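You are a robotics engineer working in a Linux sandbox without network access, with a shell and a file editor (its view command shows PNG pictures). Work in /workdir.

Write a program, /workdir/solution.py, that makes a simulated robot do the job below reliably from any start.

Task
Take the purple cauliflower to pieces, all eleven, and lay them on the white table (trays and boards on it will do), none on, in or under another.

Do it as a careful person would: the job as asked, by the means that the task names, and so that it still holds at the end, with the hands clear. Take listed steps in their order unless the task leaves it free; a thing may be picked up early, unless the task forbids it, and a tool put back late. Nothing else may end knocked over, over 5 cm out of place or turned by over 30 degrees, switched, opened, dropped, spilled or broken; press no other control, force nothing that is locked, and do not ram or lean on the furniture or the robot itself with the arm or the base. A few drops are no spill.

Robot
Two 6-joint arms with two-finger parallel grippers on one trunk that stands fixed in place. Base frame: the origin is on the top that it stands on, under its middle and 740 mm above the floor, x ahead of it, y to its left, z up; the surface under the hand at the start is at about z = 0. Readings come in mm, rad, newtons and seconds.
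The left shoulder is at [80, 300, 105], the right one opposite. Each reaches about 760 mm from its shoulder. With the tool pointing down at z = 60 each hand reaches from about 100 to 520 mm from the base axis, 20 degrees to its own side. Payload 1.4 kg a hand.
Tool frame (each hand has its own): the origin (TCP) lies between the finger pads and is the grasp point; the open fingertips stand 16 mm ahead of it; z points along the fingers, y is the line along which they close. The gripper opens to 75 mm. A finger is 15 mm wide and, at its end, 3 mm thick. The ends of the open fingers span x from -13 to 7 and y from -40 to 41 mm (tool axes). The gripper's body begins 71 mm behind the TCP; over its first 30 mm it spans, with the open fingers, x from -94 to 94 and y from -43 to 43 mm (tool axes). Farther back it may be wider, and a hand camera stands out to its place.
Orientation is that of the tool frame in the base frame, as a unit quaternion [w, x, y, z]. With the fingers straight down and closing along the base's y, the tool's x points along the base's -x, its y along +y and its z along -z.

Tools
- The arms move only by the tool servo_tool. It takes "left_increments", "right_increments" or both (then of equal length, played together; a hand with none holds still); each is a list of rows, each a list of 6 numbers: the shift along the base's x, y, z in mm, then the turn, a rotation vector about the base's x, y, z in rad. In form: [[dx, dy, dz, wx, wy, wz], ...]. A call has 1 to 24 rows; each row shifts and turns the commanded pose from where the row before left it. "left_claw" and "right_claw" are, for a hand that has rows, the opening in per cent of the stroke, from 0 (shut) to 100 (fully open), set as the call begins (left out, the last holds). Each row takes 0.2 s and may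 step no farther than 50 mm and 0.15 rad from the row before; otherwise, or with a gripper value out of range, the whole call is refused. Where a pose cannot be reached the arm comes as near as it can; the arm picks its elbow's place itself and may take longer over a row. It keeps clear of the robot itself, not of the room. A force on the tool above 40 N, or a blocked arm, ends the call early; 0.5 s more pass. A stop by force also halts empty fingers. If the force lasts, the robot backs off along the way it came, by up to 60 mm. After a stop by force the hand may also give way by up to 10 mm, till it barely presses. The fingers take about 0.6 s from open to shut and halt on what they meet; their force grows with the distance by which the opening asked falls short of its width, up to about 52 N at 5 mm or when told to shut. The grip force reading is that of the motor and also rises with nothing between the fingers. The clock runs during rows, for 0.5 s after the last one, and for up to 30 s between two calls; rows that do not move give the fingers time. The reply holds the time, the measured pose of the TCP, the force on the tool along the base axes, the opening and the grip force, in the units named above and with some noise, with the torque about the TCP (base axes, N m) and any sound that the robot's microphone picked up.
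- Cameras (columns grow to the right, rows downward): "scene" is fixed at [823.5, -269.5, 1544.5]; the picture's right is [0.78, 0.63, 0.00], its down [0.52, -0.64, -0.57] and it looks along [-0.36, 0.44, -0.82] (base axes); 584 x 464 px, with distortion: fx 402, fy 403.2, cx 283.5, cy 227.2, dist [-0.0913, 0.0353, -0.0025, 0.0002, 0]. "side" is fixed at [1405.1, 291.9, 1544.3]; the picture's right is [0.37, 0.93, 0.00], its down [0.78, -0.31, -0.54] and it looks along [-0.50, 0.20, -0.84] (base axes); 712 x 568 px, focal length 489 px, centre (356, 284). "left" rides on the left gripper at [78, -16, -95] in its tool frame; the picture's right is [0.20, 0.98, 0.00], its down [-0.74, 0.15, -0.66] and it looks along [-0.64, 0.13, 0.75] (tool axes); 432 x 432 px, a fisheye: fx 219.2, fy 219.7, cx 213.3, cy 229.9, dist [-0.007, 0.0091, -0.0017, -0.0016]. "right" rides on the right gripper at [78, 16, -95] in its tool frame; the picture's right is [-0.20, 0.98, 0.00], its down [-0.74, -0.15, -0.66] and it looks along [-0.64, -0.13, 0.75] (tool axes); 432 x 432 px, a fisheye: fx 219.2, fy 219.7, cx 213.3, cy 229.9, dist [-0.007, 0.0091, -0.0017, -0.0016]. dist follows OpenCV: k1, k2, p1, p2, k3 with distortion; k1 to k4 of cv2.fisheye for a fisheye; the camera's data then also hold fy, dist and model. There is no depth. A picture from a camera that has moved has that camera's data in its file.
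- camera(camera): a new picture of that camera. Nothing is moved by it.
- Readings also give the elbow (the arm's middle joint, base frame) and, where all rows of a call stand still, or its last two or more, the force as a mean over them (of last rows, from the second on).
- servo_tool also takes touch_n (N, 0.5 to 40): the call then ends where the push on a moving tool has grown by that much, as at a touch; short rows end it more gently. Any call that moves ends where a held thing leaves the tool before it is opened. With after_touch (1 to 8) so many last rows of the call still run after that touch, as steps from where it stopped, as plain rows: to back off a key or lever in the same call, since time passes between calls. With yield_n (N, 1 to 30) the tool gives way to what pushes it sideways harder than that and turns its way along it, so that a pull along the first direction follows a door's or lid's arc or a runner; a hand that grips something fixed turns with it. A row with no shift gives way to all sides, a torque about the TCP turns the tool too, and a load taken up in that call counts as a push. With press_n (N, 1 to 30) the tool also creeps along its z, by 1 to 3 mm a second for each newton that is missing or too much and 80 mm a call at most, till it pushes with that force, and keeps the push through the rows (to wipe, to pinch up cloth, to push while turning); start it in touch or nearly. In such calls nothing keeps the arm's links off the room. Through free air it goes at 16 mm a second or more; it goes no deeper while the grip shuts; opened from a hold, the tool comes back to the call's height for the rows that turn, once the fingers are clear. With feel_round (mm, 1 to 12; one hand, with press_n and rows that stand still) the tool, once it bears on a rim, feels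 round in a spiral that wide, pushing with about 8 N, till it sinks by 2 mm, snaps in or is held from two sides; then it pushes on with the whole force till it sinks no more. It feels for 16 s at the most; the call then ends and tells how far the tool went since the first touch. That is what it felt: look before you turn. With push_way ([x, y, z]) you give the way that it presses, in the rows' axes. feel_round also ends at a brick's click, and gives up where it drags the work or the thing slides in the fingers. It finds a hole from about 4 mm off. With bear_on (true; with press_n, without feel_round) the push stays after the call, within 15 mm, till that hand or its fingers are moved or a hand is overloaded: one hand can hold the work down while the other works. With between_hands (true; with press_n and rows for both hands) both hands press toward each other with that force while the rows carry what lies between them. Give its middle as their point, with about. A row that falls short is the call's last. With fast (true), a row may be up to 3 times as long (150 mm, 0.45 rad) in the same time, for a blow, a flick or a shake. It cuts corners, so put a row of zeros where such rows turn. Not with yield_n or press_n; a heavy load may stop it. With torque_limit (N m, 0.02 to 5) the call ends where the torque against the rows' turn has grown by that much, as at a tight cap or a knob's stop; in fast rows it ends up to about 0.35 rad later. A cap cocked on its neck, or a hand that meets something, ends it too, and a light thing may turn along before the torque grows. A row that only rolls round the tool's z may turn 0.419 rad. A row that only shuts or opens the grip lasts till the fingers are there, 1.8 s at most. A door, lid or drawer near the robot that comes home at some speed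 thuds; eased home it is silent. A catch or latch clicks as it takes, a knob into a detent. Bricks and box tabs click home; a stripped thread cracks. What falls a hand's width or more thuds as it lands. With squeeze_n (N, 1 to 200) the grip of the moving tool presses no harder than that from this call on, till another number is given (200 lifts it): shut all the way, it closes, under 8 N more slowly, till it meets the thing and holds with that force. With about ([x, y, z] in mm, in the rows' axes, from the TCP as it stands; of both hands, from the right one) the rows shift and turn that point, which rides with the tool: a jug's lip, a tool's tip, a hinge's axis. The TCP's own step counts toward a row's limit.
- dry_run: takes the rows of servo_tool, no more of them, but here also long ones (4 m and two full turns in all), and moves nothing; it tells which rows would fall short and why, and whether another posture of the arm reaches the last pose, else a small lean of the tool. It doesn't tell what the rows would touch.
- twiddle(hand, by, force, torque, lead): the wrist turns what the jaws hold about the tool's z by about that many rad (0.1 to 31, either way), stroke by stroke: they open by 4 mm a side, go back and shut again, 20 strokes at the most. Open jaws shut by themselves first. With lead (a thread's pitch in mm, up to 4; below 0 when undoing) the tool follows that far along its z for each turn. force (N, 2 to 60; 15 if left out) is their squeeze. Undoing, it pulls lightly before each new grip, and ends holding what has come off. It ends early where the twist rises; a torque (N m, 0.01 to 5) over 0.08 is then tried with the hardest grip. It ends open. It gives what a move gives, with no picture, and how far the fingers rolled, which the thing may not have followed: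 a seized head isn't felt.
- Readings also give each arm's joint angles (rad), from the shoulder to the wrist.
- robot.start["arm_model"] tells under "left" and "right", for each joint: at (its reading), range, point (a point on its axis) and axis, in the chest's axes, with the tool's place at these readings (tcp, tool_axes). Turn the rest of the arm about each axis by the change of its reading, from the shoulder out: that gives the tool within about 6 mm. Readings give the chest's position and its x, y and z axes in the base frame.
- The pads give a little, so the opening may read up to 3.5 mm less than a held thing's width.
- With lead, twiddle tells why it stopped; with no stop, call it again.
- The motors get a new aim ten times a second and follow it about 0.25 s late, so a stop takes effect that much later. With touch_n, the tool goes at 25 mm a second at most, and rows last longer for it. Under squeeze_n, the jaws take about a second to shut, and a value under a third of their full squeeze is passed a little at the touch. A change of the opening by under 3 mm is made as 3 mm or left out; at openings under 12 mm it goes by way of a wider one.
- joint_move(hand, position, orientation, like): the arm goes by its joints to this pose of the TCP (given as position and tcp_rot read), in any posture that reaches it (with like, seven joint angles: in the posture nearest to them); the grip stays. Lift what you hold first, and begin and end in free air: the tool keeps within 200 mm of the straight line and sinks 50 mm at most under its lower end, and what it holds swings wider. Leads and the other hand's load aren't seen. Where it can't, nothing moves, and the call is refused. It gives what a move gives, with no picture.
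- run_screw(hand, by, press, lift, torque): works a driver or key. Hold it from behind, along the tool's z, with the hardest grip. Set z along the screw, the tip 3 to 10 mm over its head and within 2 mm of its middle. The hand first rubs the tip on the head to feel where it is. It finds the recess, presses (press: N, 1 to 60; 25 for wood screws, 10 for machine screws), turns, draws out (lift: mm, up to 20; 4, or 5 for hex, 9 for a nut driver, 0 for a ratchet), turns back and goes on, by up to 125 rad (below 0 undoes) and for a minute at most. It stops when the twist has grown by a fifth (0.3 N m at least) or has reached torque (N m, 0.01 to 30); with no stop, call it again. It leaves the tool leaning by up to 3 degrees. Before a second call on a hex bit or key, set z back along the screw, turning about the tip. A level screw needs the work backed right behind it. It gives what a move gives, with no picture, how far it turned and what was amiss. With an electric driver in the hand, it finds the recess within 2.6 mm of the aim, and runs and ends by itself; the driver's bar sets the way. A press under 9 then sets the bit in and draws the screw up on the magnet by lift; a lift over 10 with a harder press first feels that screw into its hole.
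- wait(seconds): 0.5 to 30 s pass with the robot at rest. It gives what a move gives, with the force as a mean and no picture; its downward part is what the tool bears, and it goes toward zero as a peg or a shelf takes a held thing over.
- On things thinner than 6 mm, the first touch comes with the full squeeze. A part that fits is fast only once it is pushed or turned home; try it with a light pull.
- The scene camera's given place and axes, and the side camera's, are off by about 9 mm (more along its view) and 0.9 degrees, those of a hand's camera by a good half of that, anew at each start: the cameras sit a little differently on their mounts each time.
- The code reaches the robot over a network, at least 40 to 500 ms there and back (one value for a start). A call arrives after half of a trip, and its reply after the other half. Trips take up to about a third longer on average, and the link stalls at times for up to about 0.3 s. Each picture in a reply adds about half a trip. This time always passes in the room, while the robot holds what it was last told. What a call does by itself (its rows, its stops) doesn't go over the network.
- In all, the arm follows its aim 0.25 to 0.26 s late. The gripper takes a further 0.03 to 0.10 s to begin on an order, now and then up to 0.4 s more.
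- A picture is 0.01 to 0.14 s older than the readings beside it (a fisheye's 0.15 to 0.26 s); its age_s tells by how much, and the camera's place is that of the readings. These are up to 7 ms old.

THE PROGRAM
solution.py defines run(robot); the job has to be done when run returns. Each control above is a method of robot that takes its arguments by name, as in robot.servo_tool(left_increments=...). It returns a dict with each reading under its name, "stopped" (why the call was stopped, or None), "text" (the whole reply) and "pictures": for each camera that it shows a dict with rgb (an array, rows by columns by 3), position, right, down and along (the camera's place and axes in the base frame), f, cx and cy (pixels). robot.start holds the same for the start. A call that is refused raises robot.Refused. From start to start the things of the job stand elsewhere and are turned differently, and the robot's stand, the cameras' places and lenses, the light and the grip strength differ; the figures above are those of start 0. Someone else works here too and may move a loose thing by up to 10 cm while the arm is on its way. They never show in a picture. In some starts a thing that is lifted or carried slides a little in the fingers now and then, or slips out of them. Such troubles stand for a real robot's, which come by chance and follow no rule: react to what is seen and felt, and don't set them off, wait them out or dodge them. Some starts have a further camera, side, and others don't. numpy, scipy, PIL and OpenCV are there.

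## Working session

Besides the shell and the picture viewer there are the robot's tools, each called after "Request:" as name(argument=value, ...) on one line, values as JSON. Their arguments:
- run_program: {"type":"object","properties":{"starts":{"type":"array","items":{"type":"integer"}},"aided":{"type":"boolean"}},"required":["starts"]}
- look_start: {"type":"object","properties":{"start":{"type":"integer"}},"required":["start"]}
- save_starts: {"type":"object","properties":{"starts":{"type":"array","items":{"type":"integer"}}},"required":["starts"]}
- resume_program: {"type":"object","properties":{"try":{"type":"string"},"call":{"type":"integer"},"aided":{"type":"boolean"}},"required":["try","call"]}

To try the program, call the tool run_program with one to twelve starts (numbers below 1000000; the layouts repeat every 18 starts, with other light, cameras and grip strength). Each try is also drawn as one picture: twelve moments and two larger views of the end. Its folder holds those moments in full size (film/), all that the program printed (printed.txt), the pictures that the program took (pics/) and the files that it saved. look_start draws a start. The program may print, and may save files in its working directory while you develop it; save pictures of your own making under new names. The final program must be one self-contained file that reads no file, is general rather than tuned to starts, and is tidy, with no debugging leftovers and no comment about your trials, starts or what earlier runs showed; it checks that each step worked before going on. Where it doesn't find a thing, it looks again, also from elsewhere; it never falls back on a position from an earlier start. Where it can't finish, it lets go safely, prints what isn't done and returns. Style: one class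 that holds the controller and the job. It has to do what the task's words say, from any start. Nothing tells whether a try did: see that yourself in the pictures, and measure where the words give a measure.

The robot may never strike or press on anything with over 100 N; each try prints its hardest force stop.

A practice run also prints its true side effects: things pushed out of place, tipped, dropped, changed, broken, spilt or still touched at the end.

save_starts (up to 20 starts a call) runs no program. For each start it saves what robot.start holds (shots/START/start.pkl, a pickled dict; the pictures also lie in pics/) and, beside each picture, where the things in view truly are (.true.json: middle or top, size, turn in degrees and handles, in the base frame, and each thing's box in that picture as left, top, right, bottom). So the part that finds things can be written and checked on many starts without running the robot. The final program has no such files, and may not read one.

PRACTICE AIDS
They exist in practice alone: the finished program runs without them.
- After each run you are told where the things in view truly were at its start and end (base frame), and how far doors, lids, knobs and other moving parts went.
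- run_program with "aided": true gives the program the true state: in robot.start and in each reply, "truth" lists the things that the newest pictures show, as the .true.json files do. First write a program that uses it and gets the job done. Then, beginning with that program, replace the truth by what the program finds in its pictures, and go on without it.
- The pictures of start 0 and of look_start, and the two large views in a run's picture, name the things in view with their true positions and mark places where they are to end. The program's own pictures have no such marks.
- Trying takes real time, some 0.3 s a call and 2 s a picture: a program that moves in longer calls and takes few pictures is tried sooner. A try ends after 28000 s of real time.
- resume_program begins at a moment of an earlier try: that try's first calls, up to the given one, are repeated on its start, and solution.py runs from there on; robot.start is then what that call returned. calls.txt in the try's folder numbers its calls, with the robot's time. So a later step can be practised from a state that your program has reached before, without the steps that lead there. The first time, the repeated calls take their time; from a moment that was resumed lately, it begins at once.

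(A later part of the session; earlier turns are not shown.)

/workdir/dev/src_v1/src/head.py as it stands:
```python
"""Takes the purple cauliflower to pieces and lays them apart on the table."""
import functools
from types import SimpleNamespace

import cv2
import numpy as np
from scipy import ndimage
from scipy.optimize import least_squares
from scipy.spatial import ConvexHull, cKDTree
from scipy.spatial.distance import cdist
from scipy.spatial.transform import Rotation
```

View /workdir/tmp/v.png

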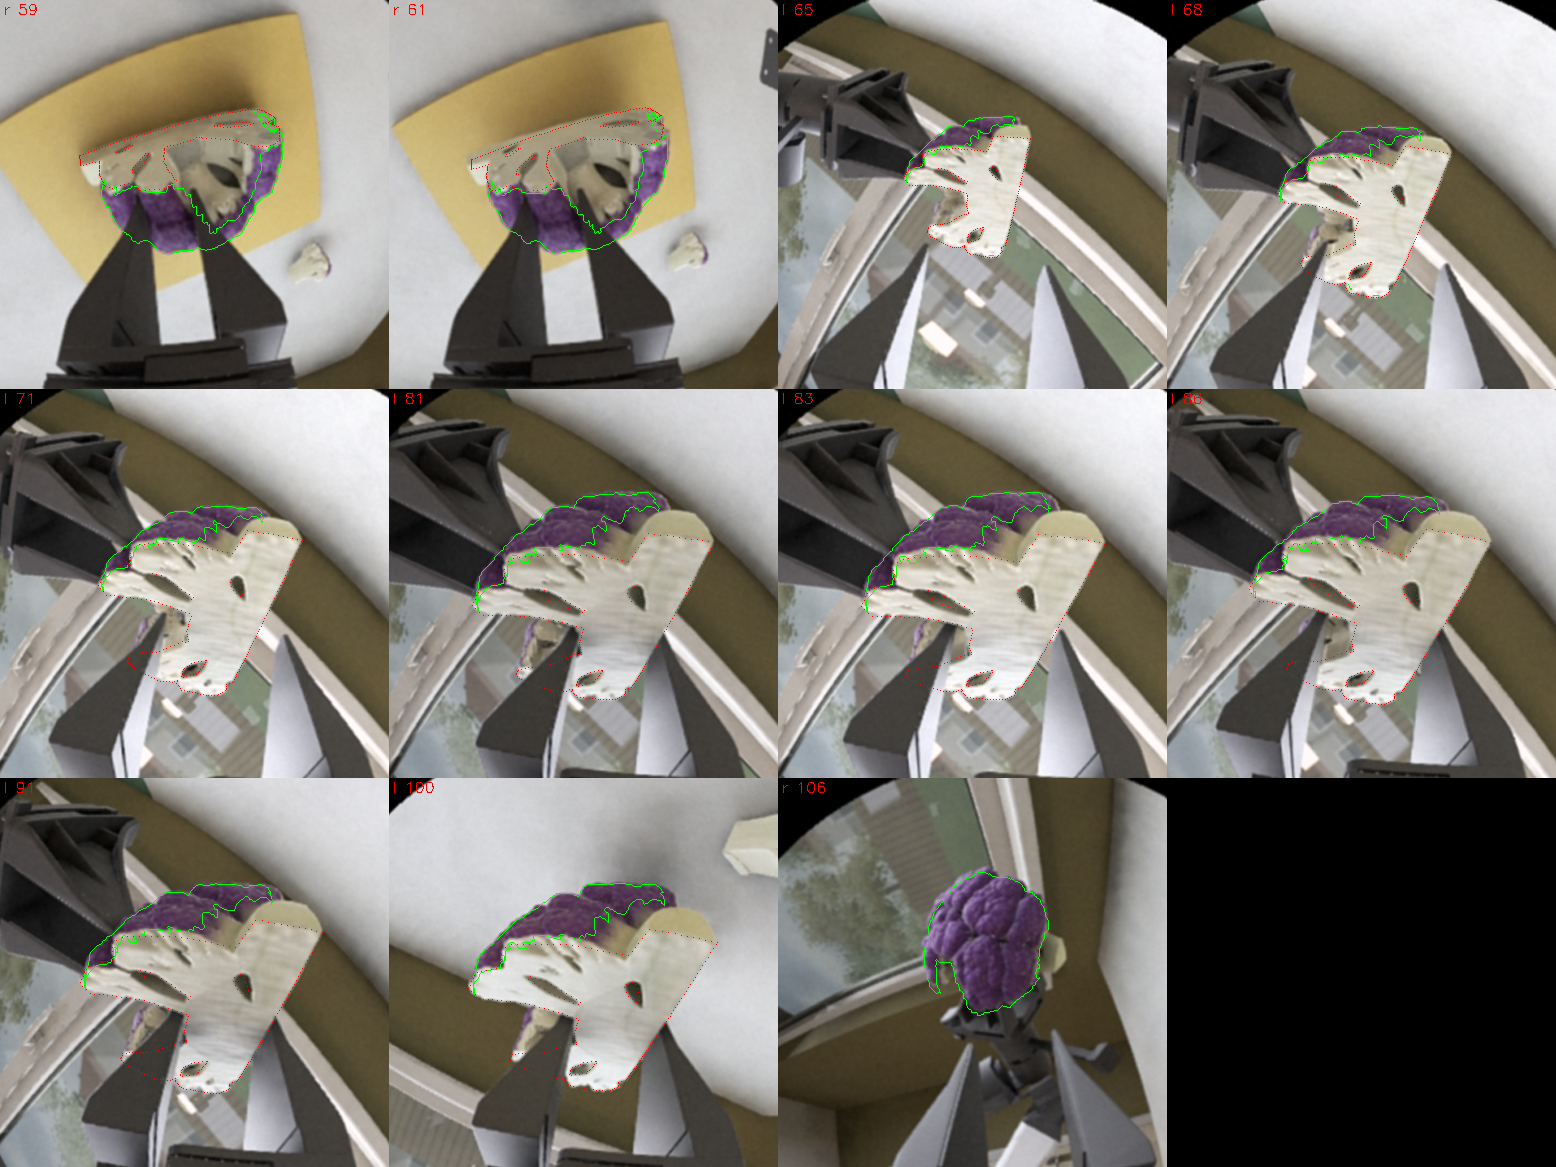

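```bash
cd /workdir; wc src/*; cat dev/b.sh; cat dev/f2.py; cat dev/x.py
```

```text
  135   969  6815 src/arm.py
  320  1888 16423 src/ctl.py
   67   478  3967 src/face.py
  114   819  6163 src/find.py
   74   299  1982 src/geom.py
   78   610  3963 src/grips.py
   13    48   378 src/head.py
  447  2702 23339 src/job.py
   95   737  5166 src/shape.py
   49   468  3283 src/stage.py
   99   167  9254 src/tables.py
  183  1437 10667 src/vision.py
 1674 10622 91400 total
#!/bin/bash
cd /workdir/src; cat head.py tables.py geom.py shape.py vision.py find.py face.py arm.py grips.py stage.py ctl.py job.py > ../solution.py; cd ../dev; cat x.py "$@" >> ../solution.py
TAG='d'
def run(robot):
    VERB[0]=1;g=Dev(robot);go(g,lambda s:sum(s.failures.values())>1)
import pickle,time,traceback,os
np.set_printoptions(suppress=True,precision=1,linewidth=200)
SHOTS=[];FOL=[];VERB=[0]
def heard(r): return ' '.join(l[6:] for l in r.get('text','').split('\n') if l.startswith('heard'))
def ii(v): return ','.join('%d'%round(x) for x in v)
def ff(v): return ','.join('%.2f'%x for x in v)
class Done(BaseException): pass
class Dev(Cook):
    def __init__(s,robot,state=None):
        s.n=0;s.stop=None;s.last=''
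        if state:
            s.__dict__.update(pickle.load(open('/workdir/dev/st/%s.pkl'%state,'rb')));s.robot=robot;s.now.update({k:v for k,v in robot.start.items() if k!='pictures'});s.stop=None;s.key=state.rsplit('_',1)[0]+'r';s.failures.setdefault('S',0)
            if 'by_core' in s.__dict__: s.held=CORE if s.__dict__.pop('by_core') else getattr(s,'held',None) if s.carrier else None
        else:
            Cook.__init__(s,robot);s.key='%s%d'%(TAG,int(abs(robot.start['pictures']['scene']['position'][0]*10))%10000)
        print('key',s.key)
    def p(s,*a): print(*a,end=' | ')
    def call(s,control,**a):
        s.n+=1;r=Cook.call(s,control,**a)
        if r.get('stopped') and 'as much as was asked' not in r['stopped']: s.p('STOP',r['stopped'][11:].split(';')[0][:110].replace('the ',''))
        if heard(r): s.p('<%s>'%heard(r).strip())
        return r
    def keep(s,name=None):
        os.makedirs('/workdir/dev/st',exist_ok=True)
        pickle.dump({k:v for k,v in s.__dict__.items() if k not in('robot','seen','stop','now')}|{'now':{k:v for k,v in s.now.items() if k!='pictures'}},open('/workdir/dev/st/%s_%s.pkl'%(s.key,name or s.n),'wb'))
    def step(s):
        s.keep();print('\n@%d t%d %s:'%(s.n,s.now['time'],s.parts),end=' ')
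        if s.stop and s.stop(s): raise Done
        return Cook.step(s)
    def picture(s,h):
        s.seen=Cook.picture(s,h);return s.seen
    def follow(s,h,*a,**k):
        old=s.head[h];parts=s.parts;ob=s.board.get(h);r=Cook.follow(s,h,*a,**k);FOL.append(dict(good=r,q={x:s.angles(x) for x in HANDS},tools={x:s.tool(x) for x in HANDS},heads=dict(s.head),carrier=s.carrier,sag={x:s.sag(x) for x in HANDS},n=s.n,h=h,old=old,new=s.head[h],board=ob,parts=parts,a=a,k=k,cam=s.seen[1],score=SC[0],tool=s.tool(h),pic=s.now['pictures'][h]));d=inv(old)@s.head[h];c=[20,-30,30];e=norm(apply(d,c)-c)
        if VERB[0]>1 or not r or k.get('guesses') or e>(25 if k.get('count') else 6): s.p('see',h[0],'%.2f'%SC[0],ii(apply(d,c)-c),'%d°'%np.degrees(norm(rotvec(d))),'' if r else 'BAD')
        if parts!=s.parts: s.p('CENSUS',s.parts)
        if VERB[0]>1 or not r or parts!=s.parts: s.shot(h,'%d'%s.n)
        return r
    def identify(s,h,spot,side):
        r=Cook.identify(s,h,spot,side);s.p('id',h[0],ii(spot),r,'%.2f'%SC[1],*((ii(s.head[h][:3,3]),'yaw%d'%np.degrees(np.arctan2(s.head[h][1,0],s.head[h][0,0])),'up',ff(s.head[h][2,:3])) if r else ()));s.shot(h,'id%d'%s.n);return r
    def shot(s,h,text=''):
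        view,cam=s.seen;im=view.soft.clip(0,255).astype(np.uint8)[...,::-1].copy();c=np.array([216,216])
        if h in s.head:
            T=inv(cam)@s.head[h];m=render(view,T,s.parts)[0];cv2.drawContours(im,cv2.findContours((m>0.5).astype(np.uint8),cv2.RETR_LIST,cv2.CHAIN_APPROX_NONE)[0],-1,(0,255,0),1)
            c=project(view,apply(T,np.mean([SHAPE.bodies[n].middle for n in s.parts],0))).astype(int).clip(135,297)
            if inv(T)[1,3]>0:
                for q in project(view,apply(T,face_edges(s.parts)[0])): cv2.circle(im,tuple(q.astype(int).tolist()),0,(0,0,255),-1)
        im=im[c[1]-135:c[1]+135,c[0]-135:c[0]+135].copy();cv2.putText(im,'%s %s %.2f'%(h[0],text,SC[0]),(3,14),0,0.5,(0,0,255),1);SHOTS.append(im)
    def calibrate(s,h,e=None):
        Cook.calibrate(s,h,e)
        if e or VERB[0]>1: s.p('cal',*(ii(np.degrees(s.ideal[x].home-s.arm[x].home)) for x in HANDS),'mount',*('%d:%s'%(len(s.mounts[x]),ii(s.mount[x][:3,3]-s.nominal[x][:3,3])) for x in HANDS))
    def tips(s,h,grip=None):
        T=inv(s.head[h])@s.tool(h);k=(grip.side if grip else -1)*Y*(s.gap(h)/2+1.5)
        return '%s/%s g%.0f'%(ii(apply(T,TIP+k)),ii(apply(T,TIP-k)),s.gap(h))
    def choose(s,*a):
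        r=Cook.choose(s,*a);s.chosen=r[0];return r
    def touch(s,h,grip):
        s.p(grip.name,h[0],'z',ff(grip.pose[:3,2]),'s%d'%grip.side,'' if s.carrier else 'cost%.1f'%s.chosen);Cook.touch(s,h,grip);s.p('touch',s.tips(h,grip))
    def take(s,h,grip):
        Cook.take(s,h,grip)
        if VERB[0] and grip.name!=CORE:
            old=dict(s.head);s.follow(h,(5,.05));s.shot(h,grip.name);s.p('took',s.tips(h,grip));s.head=old
        else: s.p('g%.0f'%s.gap(h))
    def work_in(s,h,grip,force,rock=0.,tilt=0.):
        Cook.work_in(s,h,grip,force,rock,tilt)
        if VERB[0]>1 and grip.name!='D':
            old=dict(s.head);s.p('w%d'%force,s.tips(h,grip));s.follow(h,(4,.04));s.p('=',s.tips(h,grip));s.head=old
        if grip.name=='D' and rock: s.p('w%d'%force,s.tips(h,grip).split('/')[0],'g%.0f'%s.gap(h))
    def turn_head(s): s.p('TURN');Cook.turn_head(s);s.p('yaw%d'%np.degrees(np.arctan2(s.head['left'][1,0],s.head['left'][0,0])))
    def plan(s,*a):
        r=Cook.plan(s,*a);s.p('stage%.1f'%SC[2],ii(r[0][:3,3]),'up%.1f'%r[0][2,2]);return r
    def exert(s,h,f,pt,tools=None):
        r=Cook.exert(s,h,f,pt,tools);s.forces=getattr(s,'forces',[])[-1:]+[(norm(f),norm(s.force(h)),tools is not None)];return r
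    def pull(s,h,root):
        r=Cook.pull(s,h,root);s.p('pull',r,'F%d (%d:%d)%s'%(s.forces[-1][0],*s.forces[-2][:2],' wig'*s.forces[-1][2]),'g%.0f,%.0f'%(s.gap(h),s.gap(OTHER[h])))
        return r
    def holds_well(s,h,hold):
        r=Cook.holds_well(s,h,hold);off=inv(hold.pose)@inv(s.head[h])@s.tool(h);s.p('hold','ok' if r else 'NO','%.2f'%SC[0],ii(apply(off,TIP)-TIP),ii(np.degrees(rotvec(off)))+'°','g%.1f'%s.gap(h))
        if VERB[0]: s.shot(h,'hold%d'%s.n)
        return r
    def lay(s,h):
        Cook.lay(s,h);s.p('lay',ii(s.laid[-1]))
SC=[0,0,0]
def _wrap(f,i,k):
    def g(*a,**kw):
        r=f(*a,**kw);SC[k]=r[i];return r
    return g
track=_wrap(track,2,0);track_face=_wrap(track_face,1,0);recognise=_wrap(recognise,2,1);stage=_wrap(stage,2,2)
def go(g,stop=None,f=None):
    g.stop=stop;t=time.process_time()
    try: (f or g.work)()
    except Done: pass
    except Exception: print('\nCRASH',traceback.format_exc()[-700:])
    print('\nEND @%d t%d cpu%d'%(g.n,g.now['time'],time.process_time()-t),g.parts);ims=SHOTS[-24:];cols=6
    while ims and len(ims)%cols: ims.append(0*ims[0])
    if ims: cv2.imwrite('/workdir/tmp/m_%s.png'%g.key,np.vstack([np.hstack(ims[i:i+cols]) for i in range(0,len(ims),cols)]))
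    pickle.dump(FOL,open('/workdir/tmp/f_%s.pkl'%g.key,'wb'))
    print('\n'*2500)
```

```bash
cd /workdir; cat src/head.py src/geom.py src/shape.py; cut -c1-200 src/tables.py | head -40
```

```text
"""Takes the purple cauliflower to pieces and lays them apart on the table."""
import functools
import itertools
from types import SimpleNamespace

import cv2
import numpy as np
from scipy import ndimage
from scipy.optimize import least_squares
from scipy.spatial import ConvexHull, cKDTree
from scipy.spatial.distance import cdist
from scipy.spatial.transform import Rotation



# ---------------------------------------------------------------- geometry

X, Y, Z = np.eye(3)
inv = np.linalg.inv
norm = np.linalg.norm


def unit(v):
    v = np.asarray(v, float)
    return v / (norm(v, axis=-1, keepdims=True) + 1e-12)


def dot(a, b):
    return (a * b).sum(-1)


def rot(vector):
    return Rotation.from_rotvec(vector).as_matrix()


def rotvec(matrix):
    return Rotation.from_matrix(matrix[..., :3, :3]).as_rotvec()


def pose(position=(0, 0, 0), axes=np.eye(3)):
    T = np.zeros(np.broadcast_shapes(np.shape(position)[:-1], np.shape(axes)[:-2]) + (4, 4))
    T[..., :3, :3], T[..., :3, 3], T[..., 3, 3] = axes, position, 1
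    return T


def frame(z, y):
    """Axes with the given z, and y as near to the given one as can be."""
    z = unit(z)
    y = unit(y - z * dot(y, z)[..., None])
    return np.stack([np.cross(y, z), y, z + 0 * y], -1)


def square(axes):
    u, _, v = np.linalg.svd(np.asarray(axes, float))
    return u @ v


def apply(T, points):
    """Carries one point or a list of points by one pose or by each of a list of poses."""
    points = np.asarray(points, float)
    shift = T[..., None, :3, 3] if T.ndim > 2 and points.ndim > 1 else T[..., :3, 3]
    return points @ np.swapaxes(T[..., :3, :3], -1, -2) + shift


def about(point, turn):
    """The motion that turns round a point by a rotation vector."""
    R = rot(turn)
    return pose(point - R @ point, R)


def shifted(T, A, B):
    """A pose shifted and turned on the spot by as much as it takes from A to B."""
    return pose(T[:3, 3] + B[:3, 3] - A[:3, 3], square(B[:3, :3] @ A[:3, :3].T @ T[:3, :3]))


def between(A, B, share):
    turn = rotvec(B[:3, :3] @ A[:3, :3].T)
    return pose(A[:3, 3] + share * (B[:3, 3] - A[:3, 3]), rot(share * turn) @ A[:3, :3])


def apart(A, B):
    """Distance and angle between two poses."""
    return norm(A[:3, 3] - B[:3, 3]), norm(rotvec(B[:3, :3] @ A[:3, :3].T))


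def back(T, distance):
    return T @ pose(-distance * Z)


# ---------------------------------------------------------------- the cauliflower's shape
# Its frame: x from the stem to the tip along the edge where the two cut faces meet, z up the upright cut face, and the
# florets on the side of -y. Each floret is a cone from the heart, cut off at its root.

HEART = np.array([10.0, 0, 0])
ROOT = 35.5
CORNERS = dict(
    tip=(0, 45), AB=(31, 90), BD=(61.3, 90), DG=(95.2, 90), GI=(112.2, 90), Is=(142, 90),
    AC=(30.7, 0), CF=(63.4, 0), FH=(95.2, 0), HJ=(114.5, 0), Js=(142, 0), IJ=(141, 46.6),
    ABC=(37.5, 45), BCE=(55.5, 44.1), BDE=(65.2, 60.6), CEF=(64.9, 28.8), DEG=(85.9, 59.1), EFH=(84.5, 32.5),
    EGH=(95.1, 46.5), GHIJ=(111.6, 45.8))
OUTLINES = dict(
    A='tip AB ABC AC', B='AB BD BDE BCE ABC', C='AC CF CEF BCE ABC', D='BD DG DEG BDE', E='BCE BDE DEG EGH EFH CEF',
    F='CF FH EFH CEF', G='DG GI GHIJ EGH DEG', H='FH HJ GHIJ EGH EFH', I='GI Is IJ GHIJ', J='HJ Js IJ GHIJ')
FLORETS = ''.join(OUTLINES)
CORE, STEM = 'K', 'S'  # the stem is the core's free end
# What each part shows on the upright cut face, as corners x, z.
FACE = dict(
    K=[-47, 0, -45, 22, -33, 25, -22.5, 20, -15, 16, -9, 14, -14, 20, -19, 23, -14, 29, -4, 34, 6, 36, 20, 36.5, 28, 34,
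       41, 21, 45, 0],
    I=[-33, 25, -33, 45, -30, 63, -27, 67, -19, 67, -16, 60, -15, 52, -10, 44, -6, 38, -4, 34, -14, 29, -19, 23, -22.5, 20],
    G=[-4, 34, -4, 39, -8, 49, -16, 60, -19, 67, -14, 78, -4, 83, 1.5, 79, 1, 68, 1, 56, 4, 43, 6, 36],
    D=[6, 36, 5, 43, 7, 58, 1, 68, 1.5, 79, 9, 83, 16, 88, 30, 82, 41, 80, 45, 72, 44.5, 62, 34, 55, 28, 38, 28, 34, 20, 36.5],
    B=[28, 34, 28, 38, 41, 51, 44.5, 62, 48, 68, 55, 70, 62, 66, 73, 49, 72, 40, 65, 34.5, 54, 34, 46, 29, 41, 21],
    A=[41, 21, 58, 25, 65, 34.5, 72, 37, 81, 32, 83, 14, 82, 7, 72, 2, 66, 4, 61, 0.5, 45, 0])
BOARD = np.array([120.0, 100.0, 12.0])  # half its length, half its width, and its thickness


def direction(polar, round_x):
    a, b = np.radians(polar), np.radians(round_x)
    return np.stack([np.cos(a), -np.sin(a) * np.cos(b), np.sin(a) * np.sin(b)], -1)


SPHERE = direction(np.degrees(np.arccos(1 - np.arange(0.5, 150) / 75)), np.arange(0.5, 150) * 137.508)


def corner(name):
    return direction(*CORNERS[name])


def convex(points):
    """A convex body by its outermost points in evenly spread directions."""
    points = points[np.unique((points @ SPHERE.T).argmax(0))]
    return SimpleNamespace(points=points, planes=ConvexHull(points).equations, middle=points.mean(0))


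def build_shape():
    radius = np.array([[int(row[i:i + 2]) for i in range(0, len(row), 2)] for row in RADIUS.split()], float)
    shade = np.array([[-1 if c == '.' else int(c) for c in row] for row in SHADE.split()])
    rows, columns = np.indices((shade.shape[0] + 1, shade.shape[1] + 1))
    radius = ndimage.map_coordinates(radius, [rows / 2, columns / 2], order=3, mode='nearest')
    ways = direction(columns * 1.5, 90 - rows * 1.5)
    nodes = HEART + ways * radius[..., None]
    smooth = ways * ndimage.gaussian_filter(radius, 1.2)[..., None]
    normals = unit(np.cross(np.gradient(smooth, axis=1), np.gradient(smooth, axis=0)))
    normals *= np.sign((normals * ways).sum(-1, keepdims=True))
    index = rows * rows.shape[1] + columns
    quads = np.stack([index[:-1, :-1], index[:-1, 1:], index[1:, 1:], index[1:, :-1]], -1).reshape(-1, 4)
    nodes = nodes.reshape(-1, 3)
    cells, normals = nodes[quads].mean(1), unit(normals.reshape(-1, 3)[quads].mean(1))
    depth, axis, roots = [], {}, {}
    for name, outline in OUTLINES.items():
        ring = np.array([corner(c) for c in outline.split()])
        walls = unit(np.cross(ring, np.roll(ring, 1, 0)))
        depth.append((unit(cells - HEART) @ walls.T * np.sign(walls @ ring.mean(0))).min(1))
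        axis[name] = unit(np.average(unit(cells - HEART), 0, (depth[-1] > 0) * norm(cells[:, 1:], axis=1)))
        roots[name] = HEART + ring * (ROOT / (ring @ axis[name]))[:, None]
    owner = np.array(list(FLORETS))[np.argmax(depth, 0)]
    bodies = {name: convex(np.vstack([cells[(owner == name) & (np.max(depth, 0) > 0)], roots[name]]))
              for name in FLORETS}
    stem = np.vstack([-46 * X + 23 * direction(np.full(5, 90), np.linspace(0, 90, 5)), -46 * X])
    bodies[CORE] = convex(np.vstack([stem, *roots.values()]))
    purple = shade.ravel() >= 0
    return SimpleNamespace(nodes=nodes, quads=quads[purple], cells=cells[purple], normals=normals[purple],
                           shade=0.1 * shade.ravel()[purple], owner=owner[purple], axis=axis, bodies=bodies)


SHAPE = build_shape()


def distance_to(body, points):
    """How far points lie outside a convex body; below 0 inside."""
    return (points @ body.planes[:, :3].T + body.planes[:, 3]).max(-1)


def hidden_by(body, points, eye):
    """Which points have the body between them and the eye."""
    at_point = points @ body.planes[:, :3].T + body.planes[:, 3] + 1.0
    at_eye = body.planes[:, :3] @ eye + body.planes[:, 3] + 1.0
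    share = at_point / (at_point - at_eye + 1e-9)
    enter = np.where(at_point > at_eye, share, 0).max(1)
    leave = np.where(at_point > at_eye, 1, share).min(1)
    return enter < leave
# The cauliflower's dome by direction from its heart. Columns run from the tip (0 degrees) to the stem (144 degrees),
# rows from the upright cut face to the one that it lies on.
# Its radius in mm, two digits for every 3 degrees:
RADIUS = """
76717071737374767570687275788082818082807879818281818283828585858282817976737975676561595755535151
76717071747474777672707377798283828283817980838584838486868584838384838280747476716865605755535151
76717171747475777774727479808283838484827981858686868686868584838585848482757577767269656057535351
76717171757575777775737680818283848484827982858686868686858483838585848482767577777571696560585651
76717173757576777775747781818283848483827981848585868686868482818484848381767677777472706861585651
76717174767676787875747781818283848382817979838485868686868582828484848381767677767372706860545251
76717275767676787875747780818283838383828078818486878786868482848585858281787677757372706860535251
76717276767677787876747679808183838384848278798487878786858283858586858381807677757271696761575651
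76717376777677787876757578808183838384858379798286878684838184858585858381807777757471696661605651
76717376777676787877757578808183838385858379787983848382818184848484848280797576767573706562605651
76717376777676787978767577808183838384848279787981828081818386858484848281787575767673696561565551
76717475777676798079777576798184848483828079798083848384848485858585848281787676767573696561595651
76717475777676798079787675778184848381807980828486878786868483838484848280777676747371676461615651
76717475777676787980797674768083838179787983848587888787878683828283838279757574737067666461605651
76727474767676787979787674747780807977788183848687878787878785808081818076737372716865646259575651
76727474767676787979787673747677787877778182848687878686868684797778787876737272706764636258565551
76737474767676787878777572737577798179777982848586868585858482797879808078747376757165656359575651
76737474767676787878777573747779828382797882858686858484838181818182838380777577777369656462595651
76747474767676777879777574787980838483817880858687868484828183848283838381777576767472666463605651
76757475777677787879777575808081828484848179828586858383818284858483828180787575757472686362615651
76757475777677787878767577818180828384848379808284838182828385858483828180787474757471696562615651
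76757476777577787778767578818281818284858480798384838485848384848383828180787475757471686663595651
76757477777475787777757578828381818284848481828585848586858383848382818179777475757471686663605651
76767577777274777777757478828282828283848280838685858585868583848383828078767576767370686664615651
76767577777274777776757478818283848382817979828586868686868583838383828077767576757371686564615651
76767577777374767776747478818283858482807879828486878787868583818383828177757576767472696563605651
76767577767473747675737378808284858582807879828486878787868582818283838278747475767573706663585651
76767576757372727574737377798384858483807979848586868787868683808283838179757475767472686463605551
76767676747272707473727378798183848383807979848585858586878784808082828079777373727268635960585451
76767676747271697372727378798081828283827978838584848486878581798081817978747272687163595756565351
76767676747270697272727278797978808182827978828183828284868580797980817976747171676761595757565351
"""
# Its shade from dark (0) to light (9), a digit for every 1.5 degrees; a dot where it is not purple:
SHADE = """
............................5....................................6..............................
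...............6...........557......77..................667..7424678656544476...................
```

```bash
cd /workdir; cat src/vision.py src/find.py src/face.py
```

```text
# ---------------------------------------------------------------- pictures

def make_view(picture):
    rgb = np.asarray(picture['rgb']).astype(np.float32)
    soft = cv2.GaussianBlur(rgb, (0, 0), 0.7)
    white = soft[(soft.min(2) > 0.75 * soft.max(2)) & (soft.min(2) > 0.6 * np.percentile(soft, 85))]
    if len(white) > 1000:
        soft *= np.median(white.mean(1, keepdims=True) / white, 0)
    red, green, blue = soft[..., 0], soft[..., 1], soft[..., 2]
    purple = (np.minimum(red, blue) - green) / (np.maximum(red, blue) + 15)
    yellow = ((red + green) / 2 - blue) / (red + 15) * (green > 0.62 * red)
    mask = cv2.morphologyEx((purple > 0.11).astype(np.uint8), cv2.MORPH_OPEN, np.ones((2, 2)))
    return SimpleNamespace(
        grey=rgb.mean(2), soft=soft, purple=purple, yellow=yellow,
        mask=cv2.morphologyEx(mask, cv2.MORPH_CLOSE, np.ones((7, 7))),
        dark=((soft.max(2) < 0.42 * np.percentile(soft, 85)) & (purple < 0.11)).astype(np.float32),
        focal=np.array([picture['f'], picture.get('fy', picture['f'])]), centre=np.array([picture['cx'], picture['cy']]),
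        fisheye=picture.get('model') == 'fisheye', dist=np.array(picture.get('dist', np.zeros(5)), float),
        pose=pose(picture['position'], square(np.column_stack([picture['right'], picture['down'], picture['along']]))))


def project(view, points):
    """Pixels of points that are given in the camera's frame."""
    k = view.dist
    if view.fisheye:
        off = np.hypot(points[..., 0], points[..., 1]) + 1e-9
        angle = np.arctan2(off, points[..., 2])
        a = np.minimum(angle ** 2, 2.0)
        flat = points[..., :2] * (angle * (1 + a * (k[0] + a * (k[1] + a * (k[2] + a * k[3])))) / off)[..., None]
    else:
        x, y = points[..., 0] / points[..., 2], points[..., 1] / points[..., 2]
        r = np.minimum(x * x + y * y, 2.0)
        gain = 1 + r * (k[0] + r * (k[1] + r * k[4]))
        flat = np.stack([x * gain + 2 * k[2] * x * y + k[3] * (r + 2 * x * x),
                         y * gain + 2 * k[3] * x * y + k[2] * (r + 2 * y * y)], -1)
    return flat * view.focal + view.centre


def rays(view, pixels):
    """Directions, in the camera's frame, in which pixels are seen."""
    want = flat = (np.asarray(pixels, float) - view.centre) / view.focal
    for _ in range(8):
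        size = norm(flat, axis=-1, keepdims=True) + 1e-9
        way = np.concatenate([flat * np.sin(size) / size, np.cos(size)] if view.fisheye else [flat, size * 0 + 1], -1)
        flat = flat + want - (project(view, way) - view.centre) / view.focal
    return unit(way)


def sample(image, pixels):
    pixels = np.asarray(pixels, float)
    return ndimage.map_coordinates(image, [pixels[..., 1], pixels[..., 0]], order=1, mode='nearest')


def within(view, pixels, margin=3):
    return ((pixels > margin) & (pixels < np.array(view.grey.shape[::-1]) - 1 - margin)).all(-1)


def contrast(image, mask, scale):
    """The detail of a picture at one scale inside a mask, evened out in strength."""
    def blur(values, sigma):
        return cv2.GaussianBlur(values * mask, (0, 0), sigma) / (cv2.GaussianBlur(mask, (0, 0), sigma) + 1e-4)
    detail = blur(image, 0.3 * scale) - blur(image, 1.2 * scale)
    return detail / (np.sqrt(blur(detail ** 2, 2 * scale)) + 0.03)


def render(view, T, parts):
    """Draws the purple of the parts of a head at T in the camera's frame: its mask, its shade and the cells seen."""
    eye = inv(T)[:3, 3]
    facing = (unit(eye - SHAPE.cells) * SHAPE.normals).sum(1)
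    seen = np.flatnonzero(np.isin(SHAPE.owner, list(parts)) & (facing > -0.1))
    for name in parts:
        hidden = hidden_by(SHAPE.bodies[name], SHAPE.cells[seen] + 2 * SHAPE.normals[seen], eye)
        seen = seen[~hidden | (SHAPE.owner[seen] == name)]
    seen = seen[np.argsort(-norm(SHAPE.cells[seen] - eye, axis=1))]
    corners = np.round(16 * project(view, apply(T, SHAPE.nodes))).astype(np.int32)[SHAPE.quads[seen]]
    shade = np.zeros_like(view.grey)
    for quad, value in zip(corners, 1 + SHAPE.shade[seen]):
        cv2.fillConvexPoly(shade, quad, value, cv2.LINE_4, 4)
    return (shade > 0).astype(np.float32), shade, seen, facing[seen]


def edge_matches(view, image, pixels, out, reach, least):
    """The pixels where an image falls off most steeply along the outward directions, and whether it does so enough."""
    steps = np.arange(-reach - 2, reach + 2.1, 0.5)
    line = pixels[:, None] + out[:, None] * steps[:, None]
    values = sample(cv2.GaussianBlur(image.astype(np.float32), (0, 0), 1.0), line)
    drop = values[:, :-8] - values[:, 8:]
    best = (drop * (1 - 0.25 * np.abs(steps[4:-4]) / reach)).argmax(1)
    near = np.clip(drop - 0.6 * drop[np.arange(len(drop)), best, None], 0, None) * (np.abs(np.arange(drop.shape[1]) - best[:, None]) < 5)
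    found = pixels + out * (near @ steps[4:-4] / (near.sum(1) + 1e-9))[:, None]
    return found, (near.max(1, initial=0) > 0.4 * least) & (sample(view.dark, found + 3 * out) < 0.5) & within(view, found)


def outline_matches(view, T, mask, seen, reach):
    """Points on the drawn purple's outline, its outward direction there, and where the real outline lies, if it does."""
    points = SHAPE.nodes[np.unique(SHAPE.quads[seen])]
    pixels = project(view, apply(T, points))
    soft = cv2.GaussianBlur(cv2.morphologyEx(mask, cv2.MORPH_CLOSE, np.ones((7, 7))), (0, 0), 2.0)
    level = sample(soft, pixels)
    rim = np.flatnonzero((level < 0.68) & within(view, pixels) & (sample(ndimage.maximum_filter(view.dark, 5), pixels) < 0.5))
    rim = rim[np.argsort(level[rim])]
    rim = rim[np.unique(pixels[rim] // 5, axis=0, return_index=True)[1]]
    out = -unit(np.stack([sample(slope, pixels[rim]) for slope in np.gradient(soft)[::-1]], -1))
    return points[rim], out, *edge_matches(view, view.mask, pixels[rim], out, reach, 0.55)


def board_matches(view, B, reach):
    """Likewise for the outline of the board, whose top is at B in the camera's frame."""
    eye, points, outward = inv(B)[:3, 3], [], []
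    for way in (X, Y, -X, -Y):
        edge = way * BOARD - Z * BOARD * (eye @ way > np.abs(way) @ BOARD)
        points.append(edge + np.linspace(-0.9, 0.9, 25)[:, None] * np.cross(Z, way) * BOARD)
        outward.append(np.tile(way, (25, 1)))
    points, outward = np.vstack(points), np.vstack(outward)
    pixels = project(view, apply(B, points))
    out = unit(project(view, apply(B, points + np.cross(Z, outward))) - pixels)[:, ::-1] * [-1, 1]
    found, good = edge_matches(view, view.yellow.clip(0, None), pixels, out, reach, 0.17)
    return points, out, found, good & (sample(view.mask, found + 3 * out) < 0.5) & within(view, pixels)


def patch_matches(real, drawn, pixels, reach):
    """Where the patches of the drawn picture round some pixels lie in the real one, and how alike they are."""
    half = 8 + reach // 3
    pad = half + reach
    real, drawn = np.pad(real, pad), np.pad(drawn, pad)
    found, alike = pixels.copy(), np.zeros(len(pixels))
    for i, (x, y) in enumerate(np.round(pixels).astype(int) + pad):
        score = cv2.matchTemplate(real[y - pad:y + pad + 1, x - pad:x + pad + 1],
                                  drawn[y - half:y + half + 1, x - half:x + half + 1], cv2.TM_CCORR_NORMED)
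        _, best, _, (u, v) = cv2.minMaxLoc(score)
        if 0 < u < 2 * reach and 0 < v < 2 * reach:
            low, high = score[[v, v - 1], [u - 1, u]], score[[v, v + 1], [u + 1, u]]
            found[i] += np.array([u, v]) - reach + 0.5 * (high - low) / (2 * best - low - high + 1e-9)
            alike[i] = best
    return found, alike


def track(view, T, B, parts, slack=(10.0, 0.08), reaches=(27, 12, 5, 3)):
    """Fits the poses of the head (T) and of the board that it lies on (B, or None) in the camera's frame to a picture.

    Returns both, and the share of the head's outline that fits."""
    start, light, real_mask = T, np.log(view.grey + 10), view.mask.astype(np.float32)
    middle = np.mean([SHAPE.bodies[name].middle for name in parts], 0)
    trust = np.r_[np.repeat(1 / np.array(slack), 3), 0.02, 0.02, 2]
    for reach in reaches:
        mask, shade, seen, facing = render(view, T, parts)
        edge, out, found, good = outline_matches(view, T, mask, seen, reach)
        if good.sum() < 8:
            return start, B, 0.0
        cells = SHAPE.cells[seen[facing > 0.3]]
        pixels = project(view, apply(T, cells))
        pick = np.flatnonzero(within(view, pixels) & (sample(ndimage.minimum_filter(mask, 7), pixels) > 0.5))
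        pick = pick[np.unique(pixels[pick] // (9 + reach // 3), axis=0, return_index=True)[1]]
        scale = 2.8 + 0.08 * reach
        real, drawn = contrast(light, real_mask, scale) * real_mask, contrast(shade, mask, scale) * mask
        spots, alike = patch_matches(real, drawn, pixels[pick], reach)
        matches = [(edge, out, found, 0.6 * good)]
        matches += [(cells[pick], np.tile(way, (len(pick), 1)), spots, np.clip(3 * (alike - 0.45), 0, 1)) for way in np.eye(2)]
        rim = board_matches(view, T if B is None else B, reach + 2)
        matches.append((*rim[:3], rim[3] * (B is not None)))
        points, ways, targets, weight = (np.concatenate(column) for column in zip(*matches))
        on_board = np.arange(len(points)) >= len(points) - len(rim[0])
        for width in np.geomspace(reach, 0.7 + reach / 20, 12):
            plane = T if B is None else B
            there, pivot = np.where(on_board[:, None], apply(plane, points), apply(T, points)), apply(T, middle)
            now = project(view, there)
            slopes = 10 * np.stack([((project(view, there + 0.1 * way) - now) * ways).sum(1) for way in (X, Y, Z)], 1)
            miss = ((targets - now) * ways).sum(1)
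            off = np.where(on_board | (np.arange(len(points)) < len(edge)), miss, norm(targets - now, axis=1))
            w = weight / (1 + (off / width) ** 2) / max(1, width / 3)
            turning = np.cross(there - pivot, slopes)
            sliding = np.c_[slopes @ plane[:3, :2], turning @ plane[:3, 2]] * on_board[:, None]
            back = np.r_[apply(start, middle) - pivot, rotvec(start[:3, :3] @ T[:3, :3].T), 0, 0, 0]
            rows = np.vstack([np.c_[slopes, turning, sliding] * w[:, None], np.diag(trust)])
            step = np.linalg.lstsq(rows, np.r_[miss * w, back * trust], rcond=None)[0]
            motion = pose(step[:3]) @ about(pivot, step[3:6])
            T = motion @ T
            if B is not None:
                B = motion @ pose(B[:3, :2] @ step[6:8]) @ about(pivot, step[8] * B[:3, 2]) @ B
    pixel = norm(apply(T, middle)) / view.focal[0]
    return T, B, float(np.mean(good / (1 + (miss[:len(edge)] / max(1.5, 1.2 / pixel)) ** 2)))


def blobs(view, least):
    """The purple patches of a picture, the largest first, each as its pixels."""
    count, labels, stats, _ = cv2.connectedComponentsWithStats(view.mask)
    order = [i for i in np.argsort(-stats[:, cv2.CC_STAT_AREA]) if i and stats[i, cv2.CC_STAT_AREA] >= least]
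    return [np.argwhere(labels == i)[:, ::-1].astype(float) for i in order]


def at_height(view, camera, pixels, height):
    """Where the rays through pixels meet a level plane."""
    ways = rays(view, pixels) @ camera[:3, :3].T
    return camera[:3, 3] + ways * ((height - camera[2, 3]) / np.minimum(ways[..., 2:], -0.02))


def find_board(view, camera, near):
    """The pose of the top of the yellow board round a point, roughly; None if there is none."""
    grid = np.stack(np.meshgrid(np.arange(-240, 241, 3.0), np.arange(-240, 241, 3.0), [0]), -1)[:, :, 0] + [*near[:2], BOARD[2]]
    pixels = project(view, apply(inv(camera), grid))
    known = within(view, pixels) & (sample(view.dark + view.mask, pixels) < 0.5)
    vote = (np.clip((sample(view.yellow, pixels) - 0.22) * 10, -1, 1) * known).astype(np.float32)
    tried = []
    for turn in np.radians(np.arange(0, 180, 4)):
        inside = (np.abs((grid - grid[80, 80])[25:-25, 25:-25] @ rot(turn * Z)) < BOARD).all(-1)
        _, score, _, (u, v) = cv2.minMaxLoc(cv2.filter2D(vote, -1, inside.astype(np.float32) / inside.sum()))
        tried.append((score, pose(grid[v, u], rot(turn * Z))))
    score, B = max(tried, key=lambda item: item[0])
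    return B if score > 0.25 else None


def recognise(view, camera, blob, parts, rests, board):
    """Finds the head that makes a purple patch by trying it in each resting pose at every turn round the vertical."""
    real = np.zeros_like(view.grey)
    real[blob[:, 1].astype(int), blob[:, 0].astype(int)] = 1
    tried = []
    for rest in rests:
        for turn in np.radians(np.arange(0, 360, 15)):
            T = pose(axes=rot(turn * Z)) @ rest
            dome = apply(T, SHAPE.cells[np.isin(SHAPE.owner, list(parts))]).mean(0)
            T = pose(at_height(view, camera, blob.mean(0), dome[2]) - dome) @ T
            for again in (True, False):
                mask = render(view, inv(camera) @ T, parts)[0]
                if again and mask.any():
                    real_at, drawn_at = at_height(view, camera, [blob.mean(0), np.argwhere(mask).mean(0)[::-1]], dome[2])
                    T = pose(real_at - drawn_at) @ T
            tried.append(((mask * real).sum() / np.maximum(mask, real).sum(), T))
    best, B = (None, None, 0.0), None if board is None else inv(camera) @ board
    for _, T in sorted(tried, key=lambda item: -item[0])[:8]:
        best = max(best, track(view, inv(camera) @ T, B, parts, (10, 0.1), (20, 10, 5, 3)), key=lambda fit: fit[2])
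        if best[2] > 0.7:
            break
    return best


def aligned(view, T, parts):
    """A rough pose of the head in the camera's frame, moved so that it covers the purple patch that suits it best."""
    drawn = np.argwhere(render(view, T, parts)[0] > view.dark)[:, ::-1]
    near = [blob for blob in blobs(view, len(drawn) / 3) if len(drawn) and norm(blob.mean(0) - drawn.mean(0)) < 130]
    if not near:
        return T
    middle = apply(T, np.mean([SHAPE.bodies[name].middle for name in parts], 0))
    was, now = rays(view, [drawn.mean(0), near[0].mean(0)])
    scale = np.clip(np.sqrt(len(drawn) / len(near[0])), 0.7, 1.4)
    return pose(scale * rot(np.cross(was, now)) @ middle - middle) @ T


def census(view, T, parts):
    """The parts that a head at T has, going by which florets add their purple to its outline."""
    drawn, usable = render(view, T, parts)[0], ndimage.maximum_filter(view.dark, 7) == 0
    for name in FLORETS:
        changed = parts.replace(name, '') if name in parts else name + parts
        other = render(view, T, changed)[0]
        area = ndimage.binary_erosion(drawn > other if name in parts else other > drawn, iterations=4) & usable
        if area.sum() > 250 and (view.mask[area].mean() < 0.15 if name in parts else view.mask[area].mean() > 0.9):
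            parts, drawn = changed, other
    return parts


def fingertip(view, apex, root):
    """The pixel of a dark fingertip's apex before a light ground, near where apex and root of the finger are expected."""
    along = unit(apex - root)
    across = np.array([-along[1], along[0]])
    ahead, aside = np.arange(-45, 30, 0.25), np.arange(-32, 32.1, 0.25)
    strip = sample(cv2.GaussianBlur(view.grey, (0, 0), 0.5), apex + ahead[:, None, None] * along + aside[:, None] * across)
    light, dark, base = np.percentile(strip[-120:], 60), np.percentile(strip[:80], 8), slice(0, 40)
    for _ in range(2):
        labels, count = ndimage.label(strip < (light + dark) / 2)
        sizes = np.bincount(labels[base].ravel(), minlength=count + 2)
        finger = labels == 1 + sizes[1:].argmax()
        top = np.flatnonzero(finger.any(1)).max(initial=0)
        if not 60 < top < len(ahead) - 24:
            return None
        column = np.nonzero(finger[top - 6:top + 1])[1].mean()
        light = np.median(strip[top + 8:top + 24, max(0, int(column) - 20):int(column) + 20])
        dark, base = np.percentile(strip[top - 60:top][finger[top - 60:top]], 25), slice(top - 60, top - 20)
    return apex + ahead[top] * along + (aside[0] + 0.25 * column) * across


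def true_mount(view, mount, gap):
    """Corrects a hand camera's pose in the tool's frame by where the two fingertips show; None if they do not fit."""
    tips = np.array([[7, side * (gap / 2 + 1.3), 16] for side in (-1, 1)])
    expected = [project(view, apply(inv(mount), points)) for points in (tips, tips * [1, 1.12, 1] - 30 * Z)]
    seen = [fingertip(view, apex, root) for apex, root in zip(*expected)]
    if seen[0] is None or seen[1] is None:
        return None

    def moved(x):
        return pose(mount[:3, 3] + x[:3], rot(np.radians(x[3:])) @ mount[:3, :3])

    def misses(x):
        return np.r_[(project(view, apply(inv(moved(x)), tips)) - seen).ravel() / 0.4, x[:3] / 6, x[3:] / 0.4]

    fit = least_squares(misses, np.zeros(6))
    return moved(fit.x) if np.abs(fit.fun).max() < 3 else None


@functools.lru_cache(None)
def face_edges(parts):
    """Points round what is left of the upright cut face, and the outward direction at each."""
    drawn = np.zeros((440, 640), np.uint8)
    for name in set(parts) & set(FACE):
        cv2.fillPoly(drawn, [np.round(4 * (np.reshape(FACE[name], (-1, 2)) + [60, 10])).astype(np.int32)], 1)
    drawn = cv2.morphologyEx(drawn, cv2.MORPH_CLOSE, np.ones((5, 5)))
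    rim = np.vstack([ring[::8, 0] for ring in cv2.findContours(drawn, cv2.RETR_LIST, cv2.CHAIN_APPROX_NONE)[0]])
    down, right = np.gradient(cv2.GaussianBlur(drawn.astype(np.float32), (0, 0), 4))
    out = -unit(np.c_[sample(right, rim), np.zeros(len(rim)), sample(down, rim)])
    return np.c_[rim[:, 0] / 4 - 60, np.zeros(len(rim)), rim[:, 1] / 4 - 10], out


def track_face(view, T, parts, slack=(10.0, 0.08)):
    """Fits the head's pose in the camera's frame to the edges of its cut face. Returns it, and the share that fits."""
    points, outward = face_edges(parts)
    middle, start = points.mean(0), T
    light = cv2.GaussianBlur(np.log(view.soft + 30), (0, 0), 0.8)
    slopes = [np.gradient(light[..., colour])[::-1] for colour in range(3)]
    cream = cv2.GaussianBlur(1 - np.maximum(view.dark, view.purple > 0.11).astype(np.float32), (0, 0), 1.0)

    def seen_at(T):
        pixels = project(view, apply(T, points))
        along = unit(project(view, apply(T, points + 0.5 * np.cross(Y, outward))) - pixels)[:, ::-1] * [-1, 1]
        return pixels, along * np.sign(dot(along, project(view, apply(T, points + 0.5 * outward)) - pixels))[:, None]

    def edginess(pixels, out):
        x, y = np.moveaxis(np.round(pixels).astype(int).clip(0, np.array(light.shape[1::-1]) - 1), -1, 0)
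        drop = np.array([-right[y, x] * out[..., 0] - down[y, x] * out[..., 1] for right, down in slopes])
        twist = np.array([right[y, x] * out[..., 1] - down[y, x] * out[..., 0] for right, down in slopes])
        strength = np.maximum(drop - np.abs(twist), -0.5 * drop - np.abs(twist)).max(0).clip(0, None)
        return strength / (strength + 0.02) * sample(cream, pixels - 2.5 * out)

    def moved(T, x):
        return T @ pose(x[:3]) @ about(middle, x[3:])

    sight = unit(apply(T, middle))
    across = frame(sight, Y)[:, :2]
    sides = np.arange(-3 * slack[0], 3 * slack[0] + 0.1, 1.2)
    shifts = np.stack(np.meshgrid(sides, sides), -1).reshape(-1, 2) @ across.T
    tried = []
    for deeper in np.linspace(-2, 2, 7) * slack[0]:
        for spin in np.linspace(-1.2, 1.2, 5) * slack[1]:
            guess = pose(deeper * sight) @ about(apply(T, middle), spin * sight) @ T
            out = seen_at(guess)[1][::2]
            score = edginess(project(view, apply(guess, points[::2]) + shifts[:, None]), out).mean(1)
            tried.append((score.max(), pose(shifts[score.argmax()]) @ guess))
    fits = []
    for _, T in sorted(tried, key=lambda item: -item[0])[:4]:
        for reach in (6, 4, 3, 2):
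            pixels, out = seen_at(T)
            steps = np.arange(-reach, reach + 0.1, 0.5)
            profile = edginess(pixels[:, None] + out[:, None] * steps[:, None], out[:, None])
            share = np.clip(profile - 0.8 * profile.max(1, keepdims=True), 0, None) * (np.abs(steps - steps[profile.argmax(1), None]) < 2)
            found, weight = pixels + out * (share @ steps / (share.sum(1) + 1e-9))[:, None], profile.max(1)

            def misses(x):
                miss = dot(project(view, apply(moved(T, x), points)) - found, out)
                off = inv(start) @ moved(T, x)
                return np.r_[weight * miss / np.sqrt(1 + np.abs(miss)), (apply(off, middle) - middle) / slack[0], rotvec(off) / slack[1]]

            T = moved(T, least_squares(misses, np.zeros(6), x_scale=np.repeat([1, 0.02], 3), max_nfev=8).x)
        covered = sample(view.dark, seen_at(T)[0]).mean()
        fits.append((T, float(edginess(*seen_at(T)).mean() / max(0.6, 1 - covered))))
    return max(fits, key=lambda fit: fit[1])
```

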